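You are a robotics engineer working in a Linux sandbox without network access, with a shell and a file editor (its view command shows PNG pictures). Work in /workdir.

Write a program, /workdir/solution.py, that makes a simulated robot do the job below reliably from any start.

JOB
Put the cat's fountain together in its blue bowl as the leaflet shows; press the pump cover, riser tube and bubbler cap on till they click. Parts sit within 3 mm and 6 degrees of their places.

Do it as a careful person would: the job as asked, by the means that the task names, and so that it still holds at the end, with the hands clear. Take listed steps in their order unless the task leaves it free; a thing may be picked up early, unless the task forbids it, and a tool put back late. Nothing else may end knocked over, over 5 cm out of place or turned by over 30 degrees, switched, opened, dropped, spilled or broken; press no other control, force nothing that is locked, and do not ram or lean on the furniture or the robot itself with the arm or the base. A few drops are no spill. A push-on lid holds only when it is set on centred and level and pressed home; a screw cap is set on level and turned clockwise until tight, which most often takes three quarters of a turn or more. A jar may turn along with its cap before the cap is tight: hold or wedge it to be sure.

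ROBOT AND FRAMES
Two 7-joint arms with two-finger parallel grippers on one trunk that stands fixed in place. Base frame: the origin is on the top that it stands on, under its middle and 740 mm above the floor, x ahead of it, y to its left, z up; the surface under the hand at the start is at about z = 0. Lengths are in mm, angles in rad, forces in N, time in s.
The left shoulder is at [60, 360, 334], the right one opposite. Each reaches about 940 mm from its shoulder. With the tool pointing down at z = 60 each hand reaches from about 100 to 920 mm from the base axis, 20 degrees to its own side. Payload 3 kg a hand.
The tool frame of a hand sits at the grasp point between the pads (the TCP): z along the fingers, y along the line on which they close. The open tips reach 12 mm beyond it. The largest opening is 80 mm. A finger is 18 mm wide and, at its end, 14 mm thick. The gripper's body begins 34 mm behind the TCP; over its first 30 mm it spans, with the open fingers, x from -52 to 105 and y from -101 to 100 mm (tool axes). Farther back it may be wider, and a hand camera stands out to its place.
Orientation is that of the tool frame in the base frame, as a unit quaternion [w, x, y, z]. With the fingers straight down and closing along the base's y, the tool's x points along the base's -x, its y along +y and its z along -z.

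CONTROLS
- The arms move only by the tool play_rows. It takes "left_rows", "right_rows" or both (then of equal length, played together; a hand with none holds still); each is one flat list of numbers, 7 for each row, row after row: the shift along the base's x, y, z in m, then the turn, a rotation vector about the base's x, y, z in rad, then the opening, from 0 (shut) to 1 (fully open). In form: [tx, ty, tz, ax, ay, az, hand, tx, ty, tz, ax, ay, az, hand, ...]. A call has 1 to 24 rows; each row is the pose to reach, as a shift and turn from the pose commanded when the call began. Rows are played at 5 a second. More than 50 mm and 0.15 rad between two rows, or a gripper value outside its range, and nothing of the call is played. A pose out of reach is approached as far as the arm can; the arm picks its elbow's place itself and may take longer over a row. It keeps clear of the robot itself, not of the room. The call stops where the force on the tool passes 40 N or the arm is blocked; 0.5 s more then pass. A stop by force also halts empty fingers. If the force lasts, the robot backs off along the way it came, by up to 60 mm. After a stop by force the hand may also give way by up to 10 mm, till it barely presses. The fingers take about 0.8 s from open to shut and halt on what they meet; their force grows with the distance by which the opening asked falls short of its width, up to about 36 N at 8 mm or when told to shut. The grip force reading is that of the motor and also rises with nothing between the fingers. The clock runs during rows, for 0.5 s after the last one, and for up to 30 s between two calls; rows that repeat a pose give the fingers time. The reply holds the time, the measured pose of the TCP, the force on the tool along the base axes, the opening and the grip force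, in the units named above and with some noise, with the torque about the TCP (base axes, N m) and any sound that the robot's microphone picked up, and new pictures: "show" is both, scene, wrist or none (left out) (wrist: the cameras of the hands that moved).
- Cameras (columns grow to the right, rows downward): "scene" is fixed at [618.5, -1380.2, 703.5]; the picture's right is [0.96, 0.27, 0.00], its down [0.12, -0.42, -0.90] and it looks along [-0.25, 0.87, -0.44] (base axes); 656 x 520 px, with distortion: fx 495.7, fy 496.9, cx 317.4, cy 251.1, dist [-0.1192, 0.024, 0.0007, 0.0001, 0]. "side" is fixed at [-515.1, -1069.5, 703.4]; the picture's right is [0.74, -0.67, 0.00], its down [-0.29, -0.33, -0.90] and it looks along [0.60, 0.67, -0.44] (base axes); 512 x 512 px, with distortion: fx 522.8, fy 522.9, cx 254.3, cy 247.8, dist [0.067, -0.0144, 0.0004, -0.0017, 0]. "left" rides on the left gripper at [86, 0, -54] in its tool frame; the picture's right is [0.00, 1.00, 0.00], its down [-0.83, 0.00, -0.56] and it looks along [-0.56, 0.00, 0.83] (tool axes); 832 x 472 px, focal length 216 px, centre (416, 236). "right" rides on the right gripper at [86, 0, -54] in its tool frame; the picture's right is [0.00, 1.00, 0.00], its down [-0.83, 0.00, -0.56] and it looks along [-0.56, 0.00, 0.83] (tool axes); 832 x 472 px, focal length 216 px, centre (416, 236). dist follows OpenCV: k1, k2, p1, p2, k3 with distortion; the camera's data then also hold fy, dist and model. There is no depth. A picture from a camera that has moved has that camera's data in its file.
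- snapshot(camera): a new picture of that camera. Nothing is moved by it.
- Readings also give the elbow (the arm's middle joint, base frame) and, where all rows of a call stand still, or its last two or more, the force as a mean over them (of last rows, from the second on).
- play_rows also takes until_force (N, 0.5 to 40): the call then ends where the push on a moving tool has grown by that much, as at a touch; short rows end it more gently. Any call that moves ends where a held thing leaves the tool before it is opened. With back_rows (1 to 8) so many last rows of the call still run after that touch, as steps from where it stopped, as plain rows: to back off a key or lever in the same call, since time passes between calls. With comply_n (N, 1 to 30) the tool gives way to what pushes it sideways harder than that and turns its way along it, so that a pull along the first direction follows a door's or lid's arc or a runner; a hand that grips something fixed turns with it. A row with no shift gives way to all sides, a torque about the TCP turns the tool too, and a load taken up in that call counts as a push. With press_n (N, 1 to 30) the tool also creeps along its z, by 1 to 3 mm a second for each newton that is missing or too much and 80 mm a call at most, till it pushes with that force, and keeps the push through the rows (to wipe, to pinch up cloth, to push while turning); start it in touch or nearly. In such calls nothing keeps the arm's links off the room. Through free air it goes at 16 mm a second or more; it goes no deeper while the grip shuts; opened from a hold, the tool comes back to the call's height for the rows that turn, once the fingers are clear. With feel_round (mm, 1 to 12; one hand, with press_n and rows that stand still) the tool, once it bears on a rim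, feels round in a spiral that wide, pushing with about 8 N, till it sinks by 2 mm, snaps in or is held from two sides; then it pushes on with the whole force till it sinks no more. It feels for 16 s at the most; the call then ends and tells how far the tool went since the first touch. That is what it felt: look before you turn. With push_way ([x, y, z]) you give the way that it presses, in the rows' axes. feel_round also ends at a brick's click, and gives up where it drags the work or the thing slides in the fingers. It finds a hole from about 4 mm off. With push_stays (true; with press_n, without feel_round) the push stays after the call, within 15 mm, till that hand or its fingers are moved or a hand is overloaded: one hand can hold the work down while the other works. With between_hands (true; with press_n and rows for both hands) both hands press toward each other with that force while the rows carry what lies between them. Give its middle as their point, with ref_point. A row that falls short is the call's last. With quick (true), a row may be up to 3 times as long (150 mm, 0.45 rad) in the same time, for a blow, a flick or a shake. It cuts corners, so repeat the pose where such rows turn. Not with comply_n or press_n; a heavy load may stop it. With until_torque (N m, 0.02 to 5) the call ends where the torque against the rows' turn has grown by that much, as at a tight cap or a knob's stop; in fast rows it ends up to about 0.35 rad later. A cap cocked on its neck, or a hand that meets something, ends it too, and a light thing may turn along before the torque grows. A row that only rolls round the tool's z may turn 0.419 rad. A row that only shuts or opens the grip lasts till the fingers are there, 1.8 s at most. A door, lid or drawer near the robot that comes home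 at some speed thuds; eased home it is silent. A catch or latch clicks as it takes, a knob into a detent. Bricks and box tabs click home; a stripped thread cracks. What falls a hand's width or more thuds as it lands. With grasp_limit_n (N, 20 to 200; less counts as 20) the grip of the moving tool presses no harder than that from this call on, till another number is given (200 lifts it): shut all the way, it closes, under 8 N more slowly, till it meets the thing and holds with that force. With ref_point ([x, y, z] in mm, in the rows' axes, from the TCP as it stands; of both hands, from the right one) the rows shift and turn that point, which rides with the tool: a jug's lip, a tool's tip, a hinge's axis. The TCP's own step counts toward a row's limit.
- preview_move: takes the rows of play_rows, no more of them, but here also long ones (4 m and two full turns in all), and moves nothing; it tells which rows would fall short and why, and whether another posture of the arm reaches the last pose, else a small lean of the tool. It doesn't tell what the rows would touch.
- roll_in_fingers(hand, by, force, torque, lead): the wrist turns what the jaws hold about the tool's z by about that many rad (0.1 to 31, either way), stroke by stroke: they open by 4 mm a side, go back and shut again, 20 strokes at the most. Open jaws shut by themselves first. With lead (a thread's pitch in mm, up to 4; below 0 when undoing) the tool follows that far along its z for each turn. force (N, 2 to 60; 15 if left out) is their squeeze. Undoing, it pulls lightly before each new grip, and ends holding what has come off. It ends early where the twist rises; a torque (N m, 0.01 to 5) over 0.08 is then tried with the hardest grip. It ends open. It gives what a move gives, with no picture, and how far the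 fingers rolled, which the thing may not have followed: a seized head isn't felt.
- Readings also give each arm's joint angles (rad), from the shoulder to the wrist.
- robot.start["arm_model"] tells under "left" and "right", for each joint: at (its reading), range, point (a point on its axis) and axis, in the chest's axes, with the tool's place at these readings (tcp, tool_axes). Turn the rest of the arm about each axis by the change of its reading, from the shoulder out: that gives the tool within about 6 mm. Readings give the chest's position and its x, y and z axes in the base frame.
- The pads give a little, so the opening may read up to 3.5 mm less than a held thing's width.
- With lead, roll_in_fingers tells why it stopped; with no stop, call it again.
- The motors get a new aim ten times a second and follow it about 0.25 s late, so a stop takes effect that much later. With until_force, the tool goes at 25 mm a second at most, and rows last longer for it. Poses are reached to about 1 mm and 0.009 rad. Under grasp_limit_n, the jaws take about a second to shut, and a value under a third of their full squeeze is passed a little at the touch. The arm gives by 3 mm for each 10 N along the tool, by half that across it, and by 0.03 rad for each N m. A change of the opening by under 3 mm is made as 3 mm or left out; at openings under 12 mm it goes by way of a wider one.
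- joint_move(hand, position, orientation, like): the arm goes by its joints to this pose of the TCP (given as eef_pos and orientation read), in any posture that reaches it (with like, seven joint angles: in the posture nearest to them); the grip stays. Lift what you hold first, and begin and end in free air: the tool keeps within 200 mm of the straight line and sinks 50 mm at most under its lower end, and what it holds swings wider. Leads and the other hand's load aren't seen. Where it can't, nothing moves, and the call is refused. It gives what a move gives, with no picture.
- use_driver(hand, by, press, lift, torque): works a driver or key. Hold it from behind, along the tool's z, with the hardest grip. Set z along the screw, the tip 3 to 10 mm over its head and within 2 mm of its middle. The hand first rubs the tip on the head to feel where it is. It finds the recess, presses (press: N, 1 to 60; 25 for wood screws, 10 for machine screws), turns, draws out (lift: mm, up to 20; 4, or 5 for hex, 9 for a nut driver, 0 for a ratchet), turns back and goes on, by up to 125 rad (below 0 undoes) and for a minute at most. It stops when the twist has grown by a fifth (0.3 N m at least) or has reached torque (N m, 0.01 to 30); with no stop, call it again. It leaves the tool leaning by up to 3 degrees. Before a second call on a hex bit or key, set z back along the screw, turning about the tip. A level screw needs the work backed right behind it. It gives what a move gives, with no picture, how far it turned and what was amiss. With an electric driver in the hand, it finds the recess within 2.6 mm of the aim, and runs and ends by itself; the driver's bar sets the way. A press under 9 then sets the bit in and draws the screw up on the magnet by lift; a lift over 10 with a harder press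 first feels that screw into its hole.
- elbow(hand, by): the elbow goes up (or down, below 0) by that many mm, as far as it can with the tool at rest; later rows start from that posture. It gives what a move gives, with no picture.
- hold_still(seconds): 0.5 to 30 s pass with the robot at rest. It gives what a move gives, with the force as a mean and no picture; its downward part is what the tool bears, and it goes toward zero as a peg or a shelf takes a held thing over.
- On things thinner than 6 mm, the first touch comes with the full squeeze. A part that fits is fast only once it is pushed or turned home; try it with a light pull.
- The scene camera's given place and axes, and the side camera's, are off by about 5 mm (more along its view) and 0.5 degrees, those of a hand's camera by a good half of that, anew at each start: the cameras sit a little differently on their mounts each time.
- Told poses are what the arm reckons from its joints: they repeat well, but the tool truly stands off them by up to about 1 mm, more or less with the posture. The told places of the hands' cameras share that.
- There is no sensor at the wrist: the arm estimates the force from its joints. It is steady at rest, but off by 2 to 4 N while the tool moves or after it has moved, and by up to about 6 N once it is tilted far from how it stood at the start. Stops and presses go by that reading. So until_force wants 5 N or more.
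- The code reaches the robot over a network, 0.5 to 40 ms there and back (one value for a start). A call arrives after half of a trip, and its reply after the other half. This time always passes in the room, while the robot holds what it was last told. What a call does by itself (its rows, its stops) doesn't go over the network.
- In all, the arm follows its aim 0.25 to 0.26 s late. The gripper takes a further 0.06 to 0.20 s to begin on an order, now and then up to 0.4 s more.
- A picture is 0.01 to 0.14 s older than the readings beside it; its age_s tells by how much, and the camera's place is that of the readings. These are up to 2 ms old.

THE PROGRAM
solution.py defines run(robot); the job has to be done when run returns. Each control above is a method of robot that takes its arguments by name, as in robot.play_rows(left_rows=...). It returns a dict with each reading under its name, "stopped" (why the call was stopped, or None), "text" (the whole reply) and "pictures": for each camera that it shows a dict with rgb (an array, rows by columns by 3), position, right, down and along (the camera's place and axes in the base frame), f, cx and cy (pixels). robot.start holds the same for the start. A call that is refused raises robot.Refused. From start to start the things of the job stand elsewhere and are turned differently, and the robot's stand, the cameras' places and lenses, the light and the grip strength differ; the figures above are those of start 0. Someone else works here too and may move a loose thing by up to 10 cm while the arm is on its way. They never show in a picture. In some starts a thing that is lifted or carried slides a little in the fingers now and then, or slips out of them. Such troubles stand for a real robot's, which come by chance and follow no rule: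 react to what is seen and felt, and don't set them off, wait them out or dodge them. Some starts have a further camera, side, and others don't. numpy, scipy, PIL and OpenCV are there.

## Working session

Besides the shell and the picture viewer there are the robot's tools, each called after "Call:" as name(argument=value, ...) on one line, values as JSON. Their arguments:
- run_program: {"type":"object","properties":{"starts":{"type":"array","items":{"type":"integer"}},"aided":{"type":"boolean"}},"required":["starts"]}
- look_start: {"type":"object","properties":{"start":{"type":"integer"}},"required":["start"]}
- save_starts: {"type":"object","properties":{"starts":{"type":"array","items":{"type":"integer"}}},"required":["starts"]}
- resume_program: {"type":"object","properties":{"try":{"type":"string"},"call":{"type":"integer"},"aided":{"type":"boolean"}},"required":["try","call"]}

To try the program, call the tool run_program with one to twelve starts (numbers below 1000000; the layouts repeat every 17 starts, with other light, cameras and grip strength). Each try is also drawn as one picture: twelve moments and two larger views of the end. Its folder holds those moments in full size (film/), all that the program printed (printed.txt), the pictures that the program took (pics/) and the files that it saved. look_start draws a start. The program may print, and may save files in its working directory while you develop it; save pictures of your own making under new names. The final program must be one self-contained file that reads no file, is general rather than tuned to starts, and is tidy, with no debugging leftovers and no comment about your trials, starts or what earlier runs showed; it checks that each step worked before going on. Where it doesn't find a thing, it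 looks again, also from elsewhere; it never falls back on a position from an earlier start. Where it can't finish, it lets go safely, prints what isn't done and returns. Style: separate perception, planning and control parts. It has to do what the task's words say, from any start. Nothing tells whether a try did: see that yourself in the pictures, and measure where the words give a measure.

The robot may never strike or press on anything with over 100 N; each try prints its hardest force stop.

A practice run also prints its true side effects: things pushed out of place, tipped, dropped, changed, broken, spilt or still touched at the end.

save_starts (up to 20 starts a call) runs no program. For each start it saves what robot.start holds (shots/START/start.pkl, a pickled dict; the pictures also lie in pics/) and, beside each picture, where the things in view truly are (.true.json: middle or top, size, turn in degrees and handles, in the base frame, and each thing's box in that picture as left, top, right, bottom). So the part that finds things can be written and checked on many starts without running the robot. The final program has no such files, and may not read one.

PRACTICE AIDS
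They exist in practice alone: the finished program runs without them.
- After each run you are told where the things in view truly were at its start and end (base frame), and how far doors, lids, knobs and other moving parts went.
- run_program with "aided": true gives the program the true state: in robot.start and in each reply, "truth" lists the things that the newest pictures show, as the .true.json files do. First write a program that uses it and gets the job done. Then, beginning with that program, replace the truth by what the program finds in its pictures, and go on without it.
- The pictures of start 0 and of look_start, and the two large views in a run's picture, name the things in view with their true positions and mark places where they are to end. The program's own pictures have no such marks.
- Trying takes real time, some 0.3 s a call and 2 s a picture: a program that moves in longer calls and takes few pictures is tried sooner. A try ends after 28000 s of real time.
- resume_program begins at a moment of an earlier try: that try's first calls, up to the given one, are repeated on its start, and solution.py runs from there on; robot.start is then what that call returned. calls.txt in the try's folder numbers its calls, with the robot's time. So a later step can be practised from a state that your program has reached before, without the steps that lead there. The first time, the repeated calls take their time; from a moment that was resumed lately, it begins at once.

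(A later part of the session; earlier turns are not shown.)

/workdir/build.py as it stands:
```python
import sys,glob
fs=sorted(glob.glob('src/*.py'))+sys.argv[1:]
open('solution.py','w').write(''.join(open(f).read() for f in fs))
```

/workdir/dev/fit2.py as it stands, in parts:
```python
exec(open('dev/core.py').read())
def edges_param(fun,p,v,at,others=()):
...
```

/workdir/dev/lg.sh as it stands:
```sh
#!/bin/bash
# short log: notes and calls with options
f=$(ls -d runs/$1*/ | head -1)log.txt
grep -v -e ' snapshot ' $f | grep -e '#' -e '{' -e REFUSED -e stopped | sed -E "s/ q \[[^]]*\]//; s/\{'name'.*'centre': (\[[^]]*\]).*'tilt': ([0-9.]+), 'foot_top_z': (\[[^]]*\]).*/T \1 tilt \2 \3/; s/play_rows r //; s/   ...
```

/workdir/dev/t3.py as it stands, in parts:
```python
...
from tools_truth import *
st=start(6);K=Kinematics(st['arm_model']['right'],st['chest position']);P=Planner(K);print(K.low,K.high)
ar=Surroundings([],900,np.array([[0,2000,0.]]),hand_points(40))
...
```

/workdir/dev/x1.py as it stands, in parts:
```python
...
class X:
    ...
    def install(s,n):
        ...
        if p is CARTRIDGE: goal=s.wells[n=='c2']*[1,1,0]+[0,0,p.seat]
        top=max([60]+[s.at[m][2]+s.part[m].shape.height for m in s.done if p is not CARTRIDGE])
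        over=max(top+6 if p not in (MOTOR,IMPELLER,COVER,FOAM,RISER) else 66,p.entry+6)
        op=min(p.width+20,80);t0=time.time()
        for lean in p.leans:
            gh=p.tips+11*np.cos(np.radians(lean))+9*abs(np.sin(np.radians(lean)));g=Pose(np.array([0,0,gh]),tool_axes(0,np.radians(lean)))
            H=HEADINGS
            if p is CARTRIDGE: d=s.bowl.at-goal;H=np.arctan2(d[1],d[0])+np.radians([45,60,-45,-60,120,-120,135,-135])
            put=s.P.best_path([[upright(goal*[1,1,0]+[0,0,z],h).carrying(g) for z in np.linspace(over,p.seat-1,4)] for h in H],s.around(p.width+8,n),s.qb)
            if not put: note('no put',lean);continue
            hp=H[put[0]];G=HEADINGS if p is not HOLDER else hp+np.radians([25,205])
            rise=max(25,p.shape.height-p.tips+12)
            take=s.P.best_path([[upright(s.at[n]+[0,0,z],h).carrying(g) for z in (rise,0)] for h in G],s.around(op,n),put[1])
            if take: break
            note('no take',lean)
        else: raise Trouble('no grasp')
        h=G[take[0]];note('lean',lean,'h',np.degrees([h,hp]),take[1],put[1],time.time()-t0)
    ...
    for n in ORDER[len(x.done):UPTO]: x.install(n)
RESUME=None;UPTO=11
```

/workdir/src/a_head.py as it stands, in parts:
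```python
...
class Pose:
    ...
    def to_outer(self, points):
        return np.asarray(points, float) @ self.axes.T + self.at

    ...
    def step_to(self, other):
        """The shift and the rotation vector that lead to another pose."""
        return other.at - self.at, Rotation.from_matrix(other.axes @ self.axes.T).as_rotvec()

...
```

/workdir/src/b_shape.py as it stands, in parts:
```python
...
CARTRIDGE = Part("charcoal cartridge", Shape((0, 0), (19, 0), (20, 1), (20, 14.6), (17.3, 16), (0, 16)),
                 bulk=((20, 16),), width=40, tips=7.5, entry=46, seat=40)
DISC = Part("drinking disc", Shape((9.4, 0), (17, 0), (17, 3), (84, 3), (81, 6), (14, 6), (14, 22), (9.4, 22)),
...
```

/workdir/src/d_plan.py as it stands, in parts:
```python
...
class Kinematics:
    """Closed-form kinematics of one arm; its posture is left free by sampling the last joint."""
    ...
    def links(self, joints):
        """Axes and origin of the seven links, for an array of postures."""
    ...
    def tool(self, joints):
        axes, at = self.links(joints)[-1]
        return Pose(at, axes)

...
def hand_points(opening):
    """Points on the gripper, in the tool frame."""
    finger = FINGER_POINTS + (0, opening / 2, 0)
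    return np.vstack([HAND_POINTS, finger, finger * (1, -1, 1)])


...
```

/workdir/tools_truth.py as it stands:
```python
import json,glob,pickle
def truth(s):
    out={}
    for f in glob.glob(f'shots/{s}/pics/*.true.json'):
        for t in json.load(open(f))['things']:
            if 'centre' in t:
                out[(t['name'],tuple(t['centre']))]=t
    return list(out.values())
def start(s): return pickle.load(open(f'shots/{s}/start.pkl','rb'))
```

```bash
cd /workdir; dev/lg.sh 012 170 | grep -v -e "until_force': 10" -e '# bowl' -e saved
```

```text
 # route 2 0.1
 # route 1 0.0
 # route 1 0.0
 # route 2 0.0
 # cal [-0.51 0.36 3.78 0.02 -0.04 -0.06] [ 310.57 -347.9 0. ] 0.6642932891845703
 # ===== pump motor
 # lean 0 h [220. 200.] [ 0.4 0.4 0.55 2.55 2.44 -0.32 0.89] [-0.65 0.23 0.85 2.67 2.64 -0.36 0.31] 0.2605884075164795
 # route 3 0.1
 # seen [ 267.76 -152.07 -0.08] 0.7952941656112671 truth [268.0, -153.0, 11.0]
21 t 29.9 [268.0, -152.4, 21.3] F [0.6, -0.5, 0.6] w 31.0 30.0 {'grasp_limit_n': 40.0} 
 # grip 31.0 [ 0.24 -0.33 -0.7 ]
 # held0 [-0.09 -0.52 0.58] 0.72 361 free [ 0.25 -0.54 0.39] [-0.24 0.3 ] 0.72
 # route 2 0.1
 # held [ 0.1 -0.67 0.52] 0.67 367 free [ 0.46 -0.72 0.28] [-0.21 0.21] 0.66
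 # held [ 0.08 -0.71 0.49] 0.56 366 free [ 0.59 -0.84 0.22] [-0.42 0.25] 0.58
 # entry [ 0.25 0.1 14.68]
30 t 40.1 [310.2, -348.7, 27.2] F [1.9, -2.2, 4.9] w 31.0 30.1 {'until_force': 15} 
 # down [-0.43 -0.24 5.98] [ 1.9 -2.2 4.9]
 # held [ 0.27 -1.03 0.49] 0.61 302 free [ 0.76 -1.01 0.28] [-0.45 0.09] 0.61
 # foot [-0.72 -0.01 5.98] T [310.0, -349.0, 17.0] tilt 0 [6.0, 28.0]
 # after [ 310.41 -348.15 6.4 ] [-0.16 -0. ] 0.62 T [310.0, -349.0, 17.0] tilt 0 [6.0, 28.0]
 # ===== impeller
 # lean 0 h [100. 200.] [-1.15 0.13 0.46 2.91 2.67 -0.13 1.18] [-0.75 0.21 0.94 2.67 2.67 -0.38 0.28] 0.21355700492858887
 # route 2 0.1
 # seen [ 166.96 -493.66 4.01] 0.5260944366455078 truth [167.0, -494.0, 18.0]
42 t 53.5 [167.6, -494.3, 34.3] F [0.7, -0.8, 1.6] w 18.0 29.7 {'grasp_limit_n': 40.0} 
 # grip 18.0 [ 0.64 -0.64 -0.2 ]
 # held0 [0.24 0.75 0.2 ] 0.55 228 free [ 2.72 0.48 -1.5 ] [-0.17 0.01] 0.67
 # route 2 0.1
 # held [ 3.2 -0.71 -1.5 ] 0.7 246 free [ 3.17 -0.7 -1.42] [-0.37 -0.01] 0.68
 # target [ 309.99 -347.92 5.98] 0.57 288
 # held [ 3.05 -0.76 -1.5 ] 0.75 245 free [ 3.45 -1.03 -1.76] [-0.21 0.63] 0.76
 # target [ 309.74 -347.97 6.08] 0.55 281
 # entry [ 0.42 -0.24 31.45]
51 t 65.0 [312.6, -347.9, 41.7] F [-1.5, -3.1, 1.0] w 17.8 30.5 {'until_force': 15} 
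 # down [-0.35 -0.14 9.65] [-1.5 -3.1 1. ]
 # held [ 2.83 -1.02 -1.49] 0.81 166 free [ 0.92 -1. -0.24] [-0.3 -0.02] 0.7
 # foot [-0.23 0.18 9.66] T [312.0, -348.0, 25.0] tilt 1 [11.0, 38.0]
 # after [ 311.42 -347.24 10.79] [0.09 0.03] 0.77 T [312.0, -348.0, 25.0] tilt 0 [11.0, 38.0]
 # ===== pump cover
 # lean 0 h [260. 220.] [ 0.91 0.19 0.39 2.85 2.58 -0.13 0.46] [-0.58 0.24 0.78 2.68 2.62 -0.34 -0.01] 0.22673535346984863
 # route 2 0.1
 # seen [ 150.17 -190.76 -0.04] 0.8126180768013 truth [151.0, -191.0, 15.0]
63 t 77.9 [150.0, -190.7, 16.2] F [1.0, -0.1, 1.8] w 31.2 30.3 {'grasp_limit_n': 40.0} 
 # grip 31.2 [-0.17 0.06 0.2 ]
 # held0 [ 0.22 -0.38 -0.26] 0.82 277 free [ 0.41 -0.33 -0.28] [-0.6 -0.04] 0.82
 # route 2 0.1
 # held [ 0.15 -0.65 -0.25] 0.7 277 free [ 0.12 -0.69 -0.21] [-0.32 0.1 ] 0.69
 # target [ 310.9 -347.69 5.87] 0.56 220
 # held [-0.02 -0.77 -0.27] 0.74 281 free [ 0.44 -0.82 -0.35] [-0.44 0.26] 0.76
 # target [ 310.83 -347.83 5.75] 0.58 178
 # entry [ 0.1 0.28 30.68]
73 t 89.4 [311.8, -348.6, 41.1] F [0.3, -1.0, 9.3] w 31.2 30.7 {'until_force': 15} 
 # down [ 0.5 -0.19 25.07] [ 0.3 -1. 9.3]
74 t 91.5 [311.6, -348.3, 41.0] F [1.8, -1.6, 13.0] w 31.2 30.1 {'press_n': 15, 'push_way': [0, 0, -1]} 
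 # press 15 [ 0.34 0.09 24.97] [ 1.8 -1.6 13. ]
75 t 93.7 [311.7, -348.4, 39.9] F [0.6, -0.7, 21.6] w 31.2 30.5 {'press_n': 22, 'push_way': [0, 0, -1]} ['heard: snap']
 # press 22 [ 0.4 0.01 23.87] [ 0.6 -0.7 21.6]
 # held [ 0.47 -1.14 -0.26] 0.78 283 free [ 0.58 -1.19 -0.23] [-0.28 0.24] 0.79
 # foot [-0.21 -0.03 23.88] T [311.0, -349.0, 38.0] tilt 0 [24.0, 53.0]
 # after [ 310.99 -348.12 24.45] [-0. 0.08] 0.81 T [311.0, -349.0, 39.0] tilt 0 [24.0, 53.0]
 # ===== foam sleeve
 # lean 0 h [160. 220.] [-1.25 0.33 0.44 2.61 2.58 -0.27 0.06] [-0.67 0.22 0.86 2.67 2.65 -0.36 -0.05] 0.3023390769958496
 # route 2 0.0
 # seen [ 213.58 -578.69 -0.14] 0.7917646169662476 truth [213.0, -579.0, 13.0]
87 t 107.5 [213.4, -579.0, 24.3] F [0.9, -0.5, 2.6] w 52.8 0.8 {'grasp_limit_n': 20} 
 # grip 52.8 [-0.18 -0.31 0.3 ]
 # held0 [ 0.13 -0.52 -0.62] 0.56 314 free [ 1.43 -0.48 -1.39] [-0.59 -0.05] 0.72
 # route 3 0.1
 # held [ 0.63 -1.08 -1.34] 0.63 329 free [ 1.42 -1.06 -1.62] [-0.91 -0.07] 0.63
 # held [ 0.06 -0.71 -1.24] 0.72 302 free [ 0.14 -0.68 -1.18] [-0.48 -0.06] 0.72
 # entry [-0.13 -0.03 15.44]
97 t 118.5 [310.8, -348.0, 30.8] F [0.4, -0.1, 4.1] w 54.5 5.3 {'until_force': 15} 
 # down [-0.26 0.59 5.65] [ 0.4 -0.1 4.1]
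 # held [-0.71 -0.81 -1.21] 0.74 185 free [-0.76 -0.8 -1.11] [ 0.05 -0.43] 0.73
 # foot [0.27 1.16 5.68] T [311.0, -348.0, 19.0] tilt 0 [6.0, 32.0]
 # after [ 310.6 -346.97 5.53] [0.06 0.02] 0.82 T [311.0, -348.0, 19.0] tilt 0 [6.0, 32.0]
 # ===== riser tube
 # lean 0 h [320. 220.] [-0.52 0.29 -0.26 2.43 0.18 0.44 -0.23] [-0.93 0.19 1.11 2.67 2.7 -0.42 -0.12] 0.254380464553833
 # route 3 0.2
 # seen [ 400.84 -711.24 -0.05] 0.8886463642120361 truth [402.0, -712.0, 35.0]
112 t 136.4 [400.5, -710.7, 44.9] F [1.1, -1.2, 1.0] w 17.8 30.1 {'grasp_limit_n': 40.0} 
 # grip 17.8 [-0.34 0.54 0.9 ]
 # held0 [ 0.54 -0.17 -1.04] 0.75 200 free [ 0.96 -0.2 -1.25] [-0.2 0.22] 0.74
 # route 2 0.2
116 joint_move REFUSED it found no way there; nothing moved [-0.83 0.23 0.62 2.53 1.9 -0.18 -0.05]
 # route 2 0.1
117 joint_move REFUSED it found no way there; nothing moved [-0.75 0.11 0.79 2.66 2.01 -0.42 0.23]
 # route 2 0.1
 # held [ 0.86 -0.66 -1.08] 0.75 203 free [ 1.28 -0.85 -1.01] [-0.52 0.12] 0.78
 # target [ 311.02 -347.94 23.97] 0.65 238
 # held [ 1.5 -1.15 -1.09] 0.67 204 free [ 1.41 -0.9 -0.89] [-0.44 -0.01] 0.77
 # target [ 310.83 -348.17 24.06] 0.64 218
 # entry [-0.53 0.25 56.11]
125 t 150.0 [312.7, -348.4, 89.2] F [-0.5, -0.5, 9.9] w 17.8 30.4 {'until_force': 15} 
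 # down [-0.19 -0.37 44.12] [-0.5 -0.5 9.9]
126 t 152.2 [313.1, -348.3, 88.9] F [-1.8, -0.3, 17.9] w 17.8 30.6 {'press_n': 15, 'push_way': [0, 0, -1]} 
 # press 15 [ 0.13 -0.29 43.82] [-1.8 -0.3 17.9]
127 t 154.3 [312.9, -347.8, 88.0] F [-2.1, -1.6, 21.9] w 17.8 29.9 {'press_n': 22, 'push_way': [0, 0, -1]} ['heard: snap']
 # press 22 [ 0.13 0.18 42.91] [-2.1 -1.6 21.9]
 # held [ 1.31 -0.96 -1.1 ] 0.73 205 free [ 1.34 -0.99 -0.85] [-0.44 0.1 ] 0.77
 # foot [ 0.39 0.15 42.91] T [311.0, -349.0, 78.0] tilt 0 [43.0, 113.0]
 # after [ 311.43 -348.14 43.76] [0.13 0.16] 0.88 T [311.0, -349.0, 78.0] tilt 0 [43.0, 113.0]
 # ===== filter holder
 # lean -47 h [345. 320.] [-0.62 0.51 0.13 2.21 -0.24 1.25 -0.05] [-0.81 -0.06 0.62 2.72 0.4 1.26 0.2 ] 0.17675161361694336
 # route 3 0.1
 # seen [ 375.07 -559.7 -0.51] 0.8418216705322266 truth [375.0, -560.0, 11.0]
142 t 173.7 [375.2, -559.2, 24.9] F [0.6, -1.0, 3.3] w 40.8 29.2 {'grasp_limit_n': 40.0} 
 # grip 40.8 [ 0.13 0.5 -0.68]
 # held0 [-0.06 0.14 -0.05] 0.79 781 free [ 0.03 0.23 -0.35] [-0.48 -0.4 ] 0.83
 # route 2 0.1
 # held [-0.01 -0.07 -0.04] 0.8 781 free [ 0.06 -0. 0.04] [-0.54 -0.51] 0.82
 # held [ 0.36 -0.04 0.03] 0.84 752 free [ 0.39 -0.01 0.15] [-0.41 -0.42] 0.84
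 # entry [ 0.07 -0.24 63.18]
151 t 187.7 [311.4, -347.9, 61.2] F [-0.2, -0.2, 5.9] w 40.8 29.7 {'until_force': 15} 
 # down [ 0.01 0.59 35.59] [-0.2 -0.2 5.9]
 # held [ 0.33 -0.07 0.03] 0.8 668 free [ 0.29 -0.08 -0.05] [-0.09 -0.29] 0.81
 # foot [-0.03 0.58 35.59] T [311.0, -348.0, 47.0] tilt 0 [36.0, 58.0]
 # after [ 311.48 -347.86 35.33] [-0.28 -0.2 ] 0.61 T [311.0, -348.0, 47.0] tilt 0 [36.0, 58.0]
 # ===== c1
 # no put 0
 # no put -10
 # no put 10
```

```bash
cd /workdir; grep -E '^(11[3-9]|12[01]) ' runs/012_start6/log.txt | cut -c1-160; cat > dev/t7.py <<'EOF'
exec(open('dev/core.py').read())
from tools_truth import *
st=start(6);K=Kinematics(st['arm_model']['right'],st['chest position'])
import re
L=[l for l in open('runs/012_start6/log.txt') if re.match(r'11[4-9] ',l)]
q=None
for l in L:
    if 'REFUSED' in l:
        g=np.array(l[l.rindex('[')+1:l.rindex(']')].split(),float);print(q,g)
        for w in np.linspace(q,g,6): p=K.tool(w);print('   ',p.at,np.degrees(np.arccos(-p.axes[2,2])).round(),K.links(w)[3][1],K.links(w)[5][1])
    elif ' q [' in l: q=np.array(eval(l[l.index(' q [')+3:].split(']')[0]+']'))
EOF
python3 dev/t7.py
```

```text
113 snapshot s113_grip_tube
114 play_rows r t 138.2 [400.4, -711.2, 93.6] q [-0.51, 0.29, -0.26, 2.43, 0.18, 0.44, -0.24] F [1.2, -1.8, -0.8] w 17.8 30.0   
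115 joint_move r t 140.2 [479.6, -634.9, 109.0] q [-0.66, 0.26, 0.17, 2.48, 1.03, 0.14, -0.14] F [0.4, -0.8, -0.5] w 17.8 30.0   
116 joint_move REFUSED it found no way there; nothing moved [-0.83  0.23  0.62  2.53  1.9  -0.18 -0.05]
117 joint_move REFUSED it found no way there; nothing moved [-0.75  0.11  0.79  2.66  2.01 -0.42  0.23]
118 joint_move r t 142.1 [460.0, -530.0, 141.6] q [-0.59, 0.08, 0.39, 2.62, 1.7, -0.02, -0.3] F [1.0, -1.3, -0.6] w 17.8 30.1   
119 joint_move r t 143.6 [372.0, -437.6, 145.0] q [-0.51, -0.09, 0.63, 2.79, 2.21, -0.2, -0.3] F [0.5, -1.9, 1.3] w 17.8 29.9   
120 joint_move r t 145.1 [310.6, -347.8, 110.3] q [-0.93, 0.19, 1.1, 2.67, 2.72, -0.42, -0.13] F [1.3, -1.4, -1.6] w 17.8 30.2   
121 snapshot s121_over_tube
[-0.66  0.26  0.17  2.48  1.03  0.14 -0.14] [-0.83  0.23  0.62  2.53  1.9  -0.18 -0.05]
    [ 480.93 -633.48  108.75] 21.0 [ 194.71 -447.16  618.68] [ 401.19 -542.94  298.59]
    [ 482.11 -618.55  110.91] 23.0 [ 193.82 -444.04  620.03] [ 408.2  -522.6   300.45]
    [ 478.64 -602.01  112.05] 24.0 [ 192.71 -440.68  621.51] [ 414.05 -502.05  302.91]
    [ 470.87 -583.3   112.31] 24.0 [ 191.37 -437.09  623.1 ] [ 418.73 -481.35  305.91]
    [ 459.2  -561.96  111.99] 23.0 [ 189.81 -433.27  624.8 ] [ 422.2  -460.59  309.35]
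    [ 444.09 -537.66  111.56] 21.0 [ 188.01 -429.25  626.57] [ 424.46 -439.82  313.14]
[-0.66  0.26  0.17  2.48  1.03  0.14 -0.14] [-0.75  0.11  0.79  2.66  2.01 -0.42  0.23]
    [ 480.93 -633.48  108.75] 21.0 [ 194.71 -447.16  618.68] [ 401.19 -542.94  298.59]
    [ 483.98 -603.53  117.98] 23.0 [ 190.88 -434.99  623.88] [ 408.95 -502.07  304.18]
    [ 475.92 -573.31  125.52] 24.0 [ 186.26 -422.13  628.92] [ 411.9  -461.43  309.86]
    [ 457.55 -542.89  131.65] 23.0 [ 180.82 -408.66  633.69] [ 410.11 -421.64  315.07]
    [ 429.85 -512.51  137.08] 22.0 [ 174.55 -394.69  638.06] [ 403.77 -383.29  319.33]
    [ 393.98 -482.54  142.78] 21.0 [ 167.46 -380.31  641.92] [ 393.19 -346.94  322.24]
```

```bash
cd /workdir; cat > dev/t7.py <<'EOF'
exec(open('dev/core.py').read())
from tools_truth import *
st=start(6);K=Kinematics(st['arm_model']['right'],st['chest position'])
q=np.array([-0.66,0.26,0.17,2.48,1.03,0.14,-0.14])
u,v=np.meshgrid(np.linspace(0,1,40),np.linspace(-488,-68,60));LF=np.c_[(510+145*u).ravel(),v.ravel(),265*u.ravel()]
def J(w):
    p=K.tool(w);return np.array([np.r_[s/300,t]/1e-4 for s,t in (p.step_to(K.tool(w+1e-4*e)) for e in np.eye(7))])
for a,g in ((q,[-0.83,0.23,0.62,2.53,1.9,-0.18,-0.05]),(q,[-0.75,0.11,0.79,2.66,2.01,-0.42,0.23]),(q,[-0.59,0.08,0.39,2.62,1.7,-0.02,-0.3]),([-0.59,0.08,0.39,2.62,1.7,-0.02,-0.3],[-0.51,-0.09,0.63,2.79,2.21,-0.2,-0.3]),([-0.91,-0.14,1.17,2.18,2.74,-0.5,1.82],[-0.68,0.22,0.88,2.68,2.64,-0.36,1.36]),([-1.24,0.34,0.44,2.61,2.59,-0.27,1.44],[-0.91,-0.14,1.17,2.18,2.74,-0.5,1.82])):
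    W=np.linspace(a,g,8)
    print([round(np.linalg.norm(K.tool(w).to_outer(hand_points(20))[:,None]-LF,axis=-1).min()) for w in W],np.array([np.linalg.svd(J(w))[1][-1] for w in W]))
EOF
python3 dev/t7.py; grep -h -i 'joints allow' runs/00[5-8]*/log.txt runs/00[5-8]*/printed.txt 2>/dev/null | head -3 | cut -c1-400
```

```text
[114, 113, 107, 101, 98, 97, 97, 99] [0.15 0.13 0.11 0.08 0.06 0.04 0.03 0.03]
[114, 105, 98, 94, 95, 102, 117, 135] [0.15 0.11 0.08 0.04 0.   0.03 0.07 0.11]
[114, 104, 95, 88, 83, 80, 80, 83] [0.15 0.13 0.12 0.11 0.1  0.09 0.08 0.07]
[83, 88, 95, 105, 114, 125, 136, 148] [0.07 0.05 0.04 0.03 0.01 0.01 0.02 0.04]
[114, 112, 106, 107, 113, 124, 142, 167] [0.12 0.11 0.1  0.1  0.11 0.13 0.14 0.15]
[226, 191, 155, 122, 104, 98, 106, 114] [0.17 0.15 0.14 0.13 0.12 0.11 0.11 0.12]
lin [ 250. -360.  130.] -> [ 249.5 -360.   129.8] q [-1.92  0.27  2.12  2.89  2.6  -0.46  0.72] F [1.2, 1.2, 0.7] w 80.1 0.0 None ["right joints allow a turn about the tool's z of: [1.571, -0.175]"]
lin [ 230. -360.  130.] -> [ 230.3 -360.   129.9] q [-2.18  0.26  2.37  2.93  2.71 -0.43  0.61] F [1.8, 1.3, 1.0] w 80.1 0.0 None ["right joints allow a turn about the tool's z of: [1.571, 0.0]"]
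lin [ 230. -360.  100.] -> [ 229.9 -360.2  122.8] q [-2.15  0.22  2.33  2.93  2.72 -0.4   0.59] F [0.9, 1.2, 0.7] w 80.1 0.2 None ["right hand out of reach, approached as far as the arm can: row 1 (row 1: the arm would meet the robot's body; short by 8.0 mm and 0.0 rad)", "right joints allow a turn about the tool's z of: [1.396, 0.0]"]
```

```bash
cd /workdir
sed -i 's/width=40, tips=7.5/width=40, tips=8.8/' src/b_shape.py
sed -i "s#RESUME=None#RESUME='/workdir/runs/012_start6/state_6.pkl'#; s/np.linspace(over,p.seat-1,4)/np.linspace(over,p.seat,4)/" dev/x1.py; python3 build.py dev/rec.py dev/x1.py; grep -n "tips=" src/b_shape.py | cut -c1-150
```

```text
110:             bulk=((16, 22),), width=32, tips=11, entry=12, seat=6, leans=(0,))
114:                bulk=((9.5, 27),), width=18.5, tips=19.5, entry=28, seat=11.5, rest=4)
117:             bulk=((16, 19), (6, 29)), width=32, tips=5, entry=28, seat=24, clicks=True, leans=(0,))
119:            bulk=((27.5, 26),), width=55, tips=13, entry=12, seat=6, squeeze=20)
122:             bulk=((9, 70),), width=18, tips=33, entry=53, seat=43, clicks=True, leans=(0,))
126:              bulk=((86.5, 10), (21, 22)), width=42, tips=11.5, entry=60, seat=36, leans=(-47, -52))
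128:                 bulk=((20, 16),), width=40, tips=8.8, entry=46, seat=40)
130:            bulk=((84, 6), (14, 22)), width=28, tips=16, entry=105, seat=55)
133:           bulk=((27, 28),), width=54, tips=12, entry=105, seat=77)
135:           bulk=((12, 16),), width=24, tips=2.5, entry=113, seat=105, clicks=True, leans=(0,))
```

Call:
resume_program(try="012_start6", call=156, aided=true)

```text
refused: call: 1 to 154 in that try
```

```bash
cd /workdir; dev/lg.sh 013 170 | grep -v -e "until_force': 10" -e '# bowl' -e saved
```

```text
ls: cannot access 'runs/013*/': No such file or directory
grep: log.txt: No such file or directory
```

```bash
cd /workdir && ls src dev && wc -l src/*.py dev/*.py
```

```text
dev:
core.py
core0.py
e1.py
e2.py
e3.py
e4.py
e5.py
explib.py
fit2.py
fitall.py
fitguard.py
fitguard2.py
g4.py
g5.py
g6.py
g7.py
g8.py
geo.py
geo1.py
geo2.py
geo3.py
lg.sh
m6.npy
m6b.npy
rec.py
t1.py
t2.py
t3.py
t4.py
t5.py
t6.py
t7.py
vis.py
x1.py
zoom.py

src:
a_head.py
b_shape.py
c1_view.py
c2_fit.py
d_plan.py
e_control.py
   99 src/a_head.py
  136 src/b_shape.py
   91 src/c1_view.py
   90 src/c2_fit.py
  282 src/d_plan.py
   73 src/e_control.py
   23 dev/core.py
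   14 dev/core0.py
   21 dev/e1.py
   19 dev/e2.py
   33 dev/e3.py
   27 dev/e4.py
   36 dev/e5.py
  155 dev/explib.py
   31 dev/fit2.py
   57 dev/fitall.py
   28 dev/fitguard.py
   20 dev/fitguard2.py
    8 dev/g4.py
   11 dev/g5.py
   10 dev/g6.py
   12 dev/g7.py
   12 dev/g8.py
   44 dev/geo.py
   36 dev/geo1.py
   30 dev/geo2.py
   23 dev/geo3.py
   51 dev/rec.py
   10 dev/t1.py
   10 dev/t2.py
   15 dev/t3.py
    6 dev/t4.py
    9 dev/t5.py
   11 dev/t6.py
   10 dev/t7.py
   29 dev/vis.py
  109 dev/x1.py
   20 dev/zoom.py
 1701 total
```

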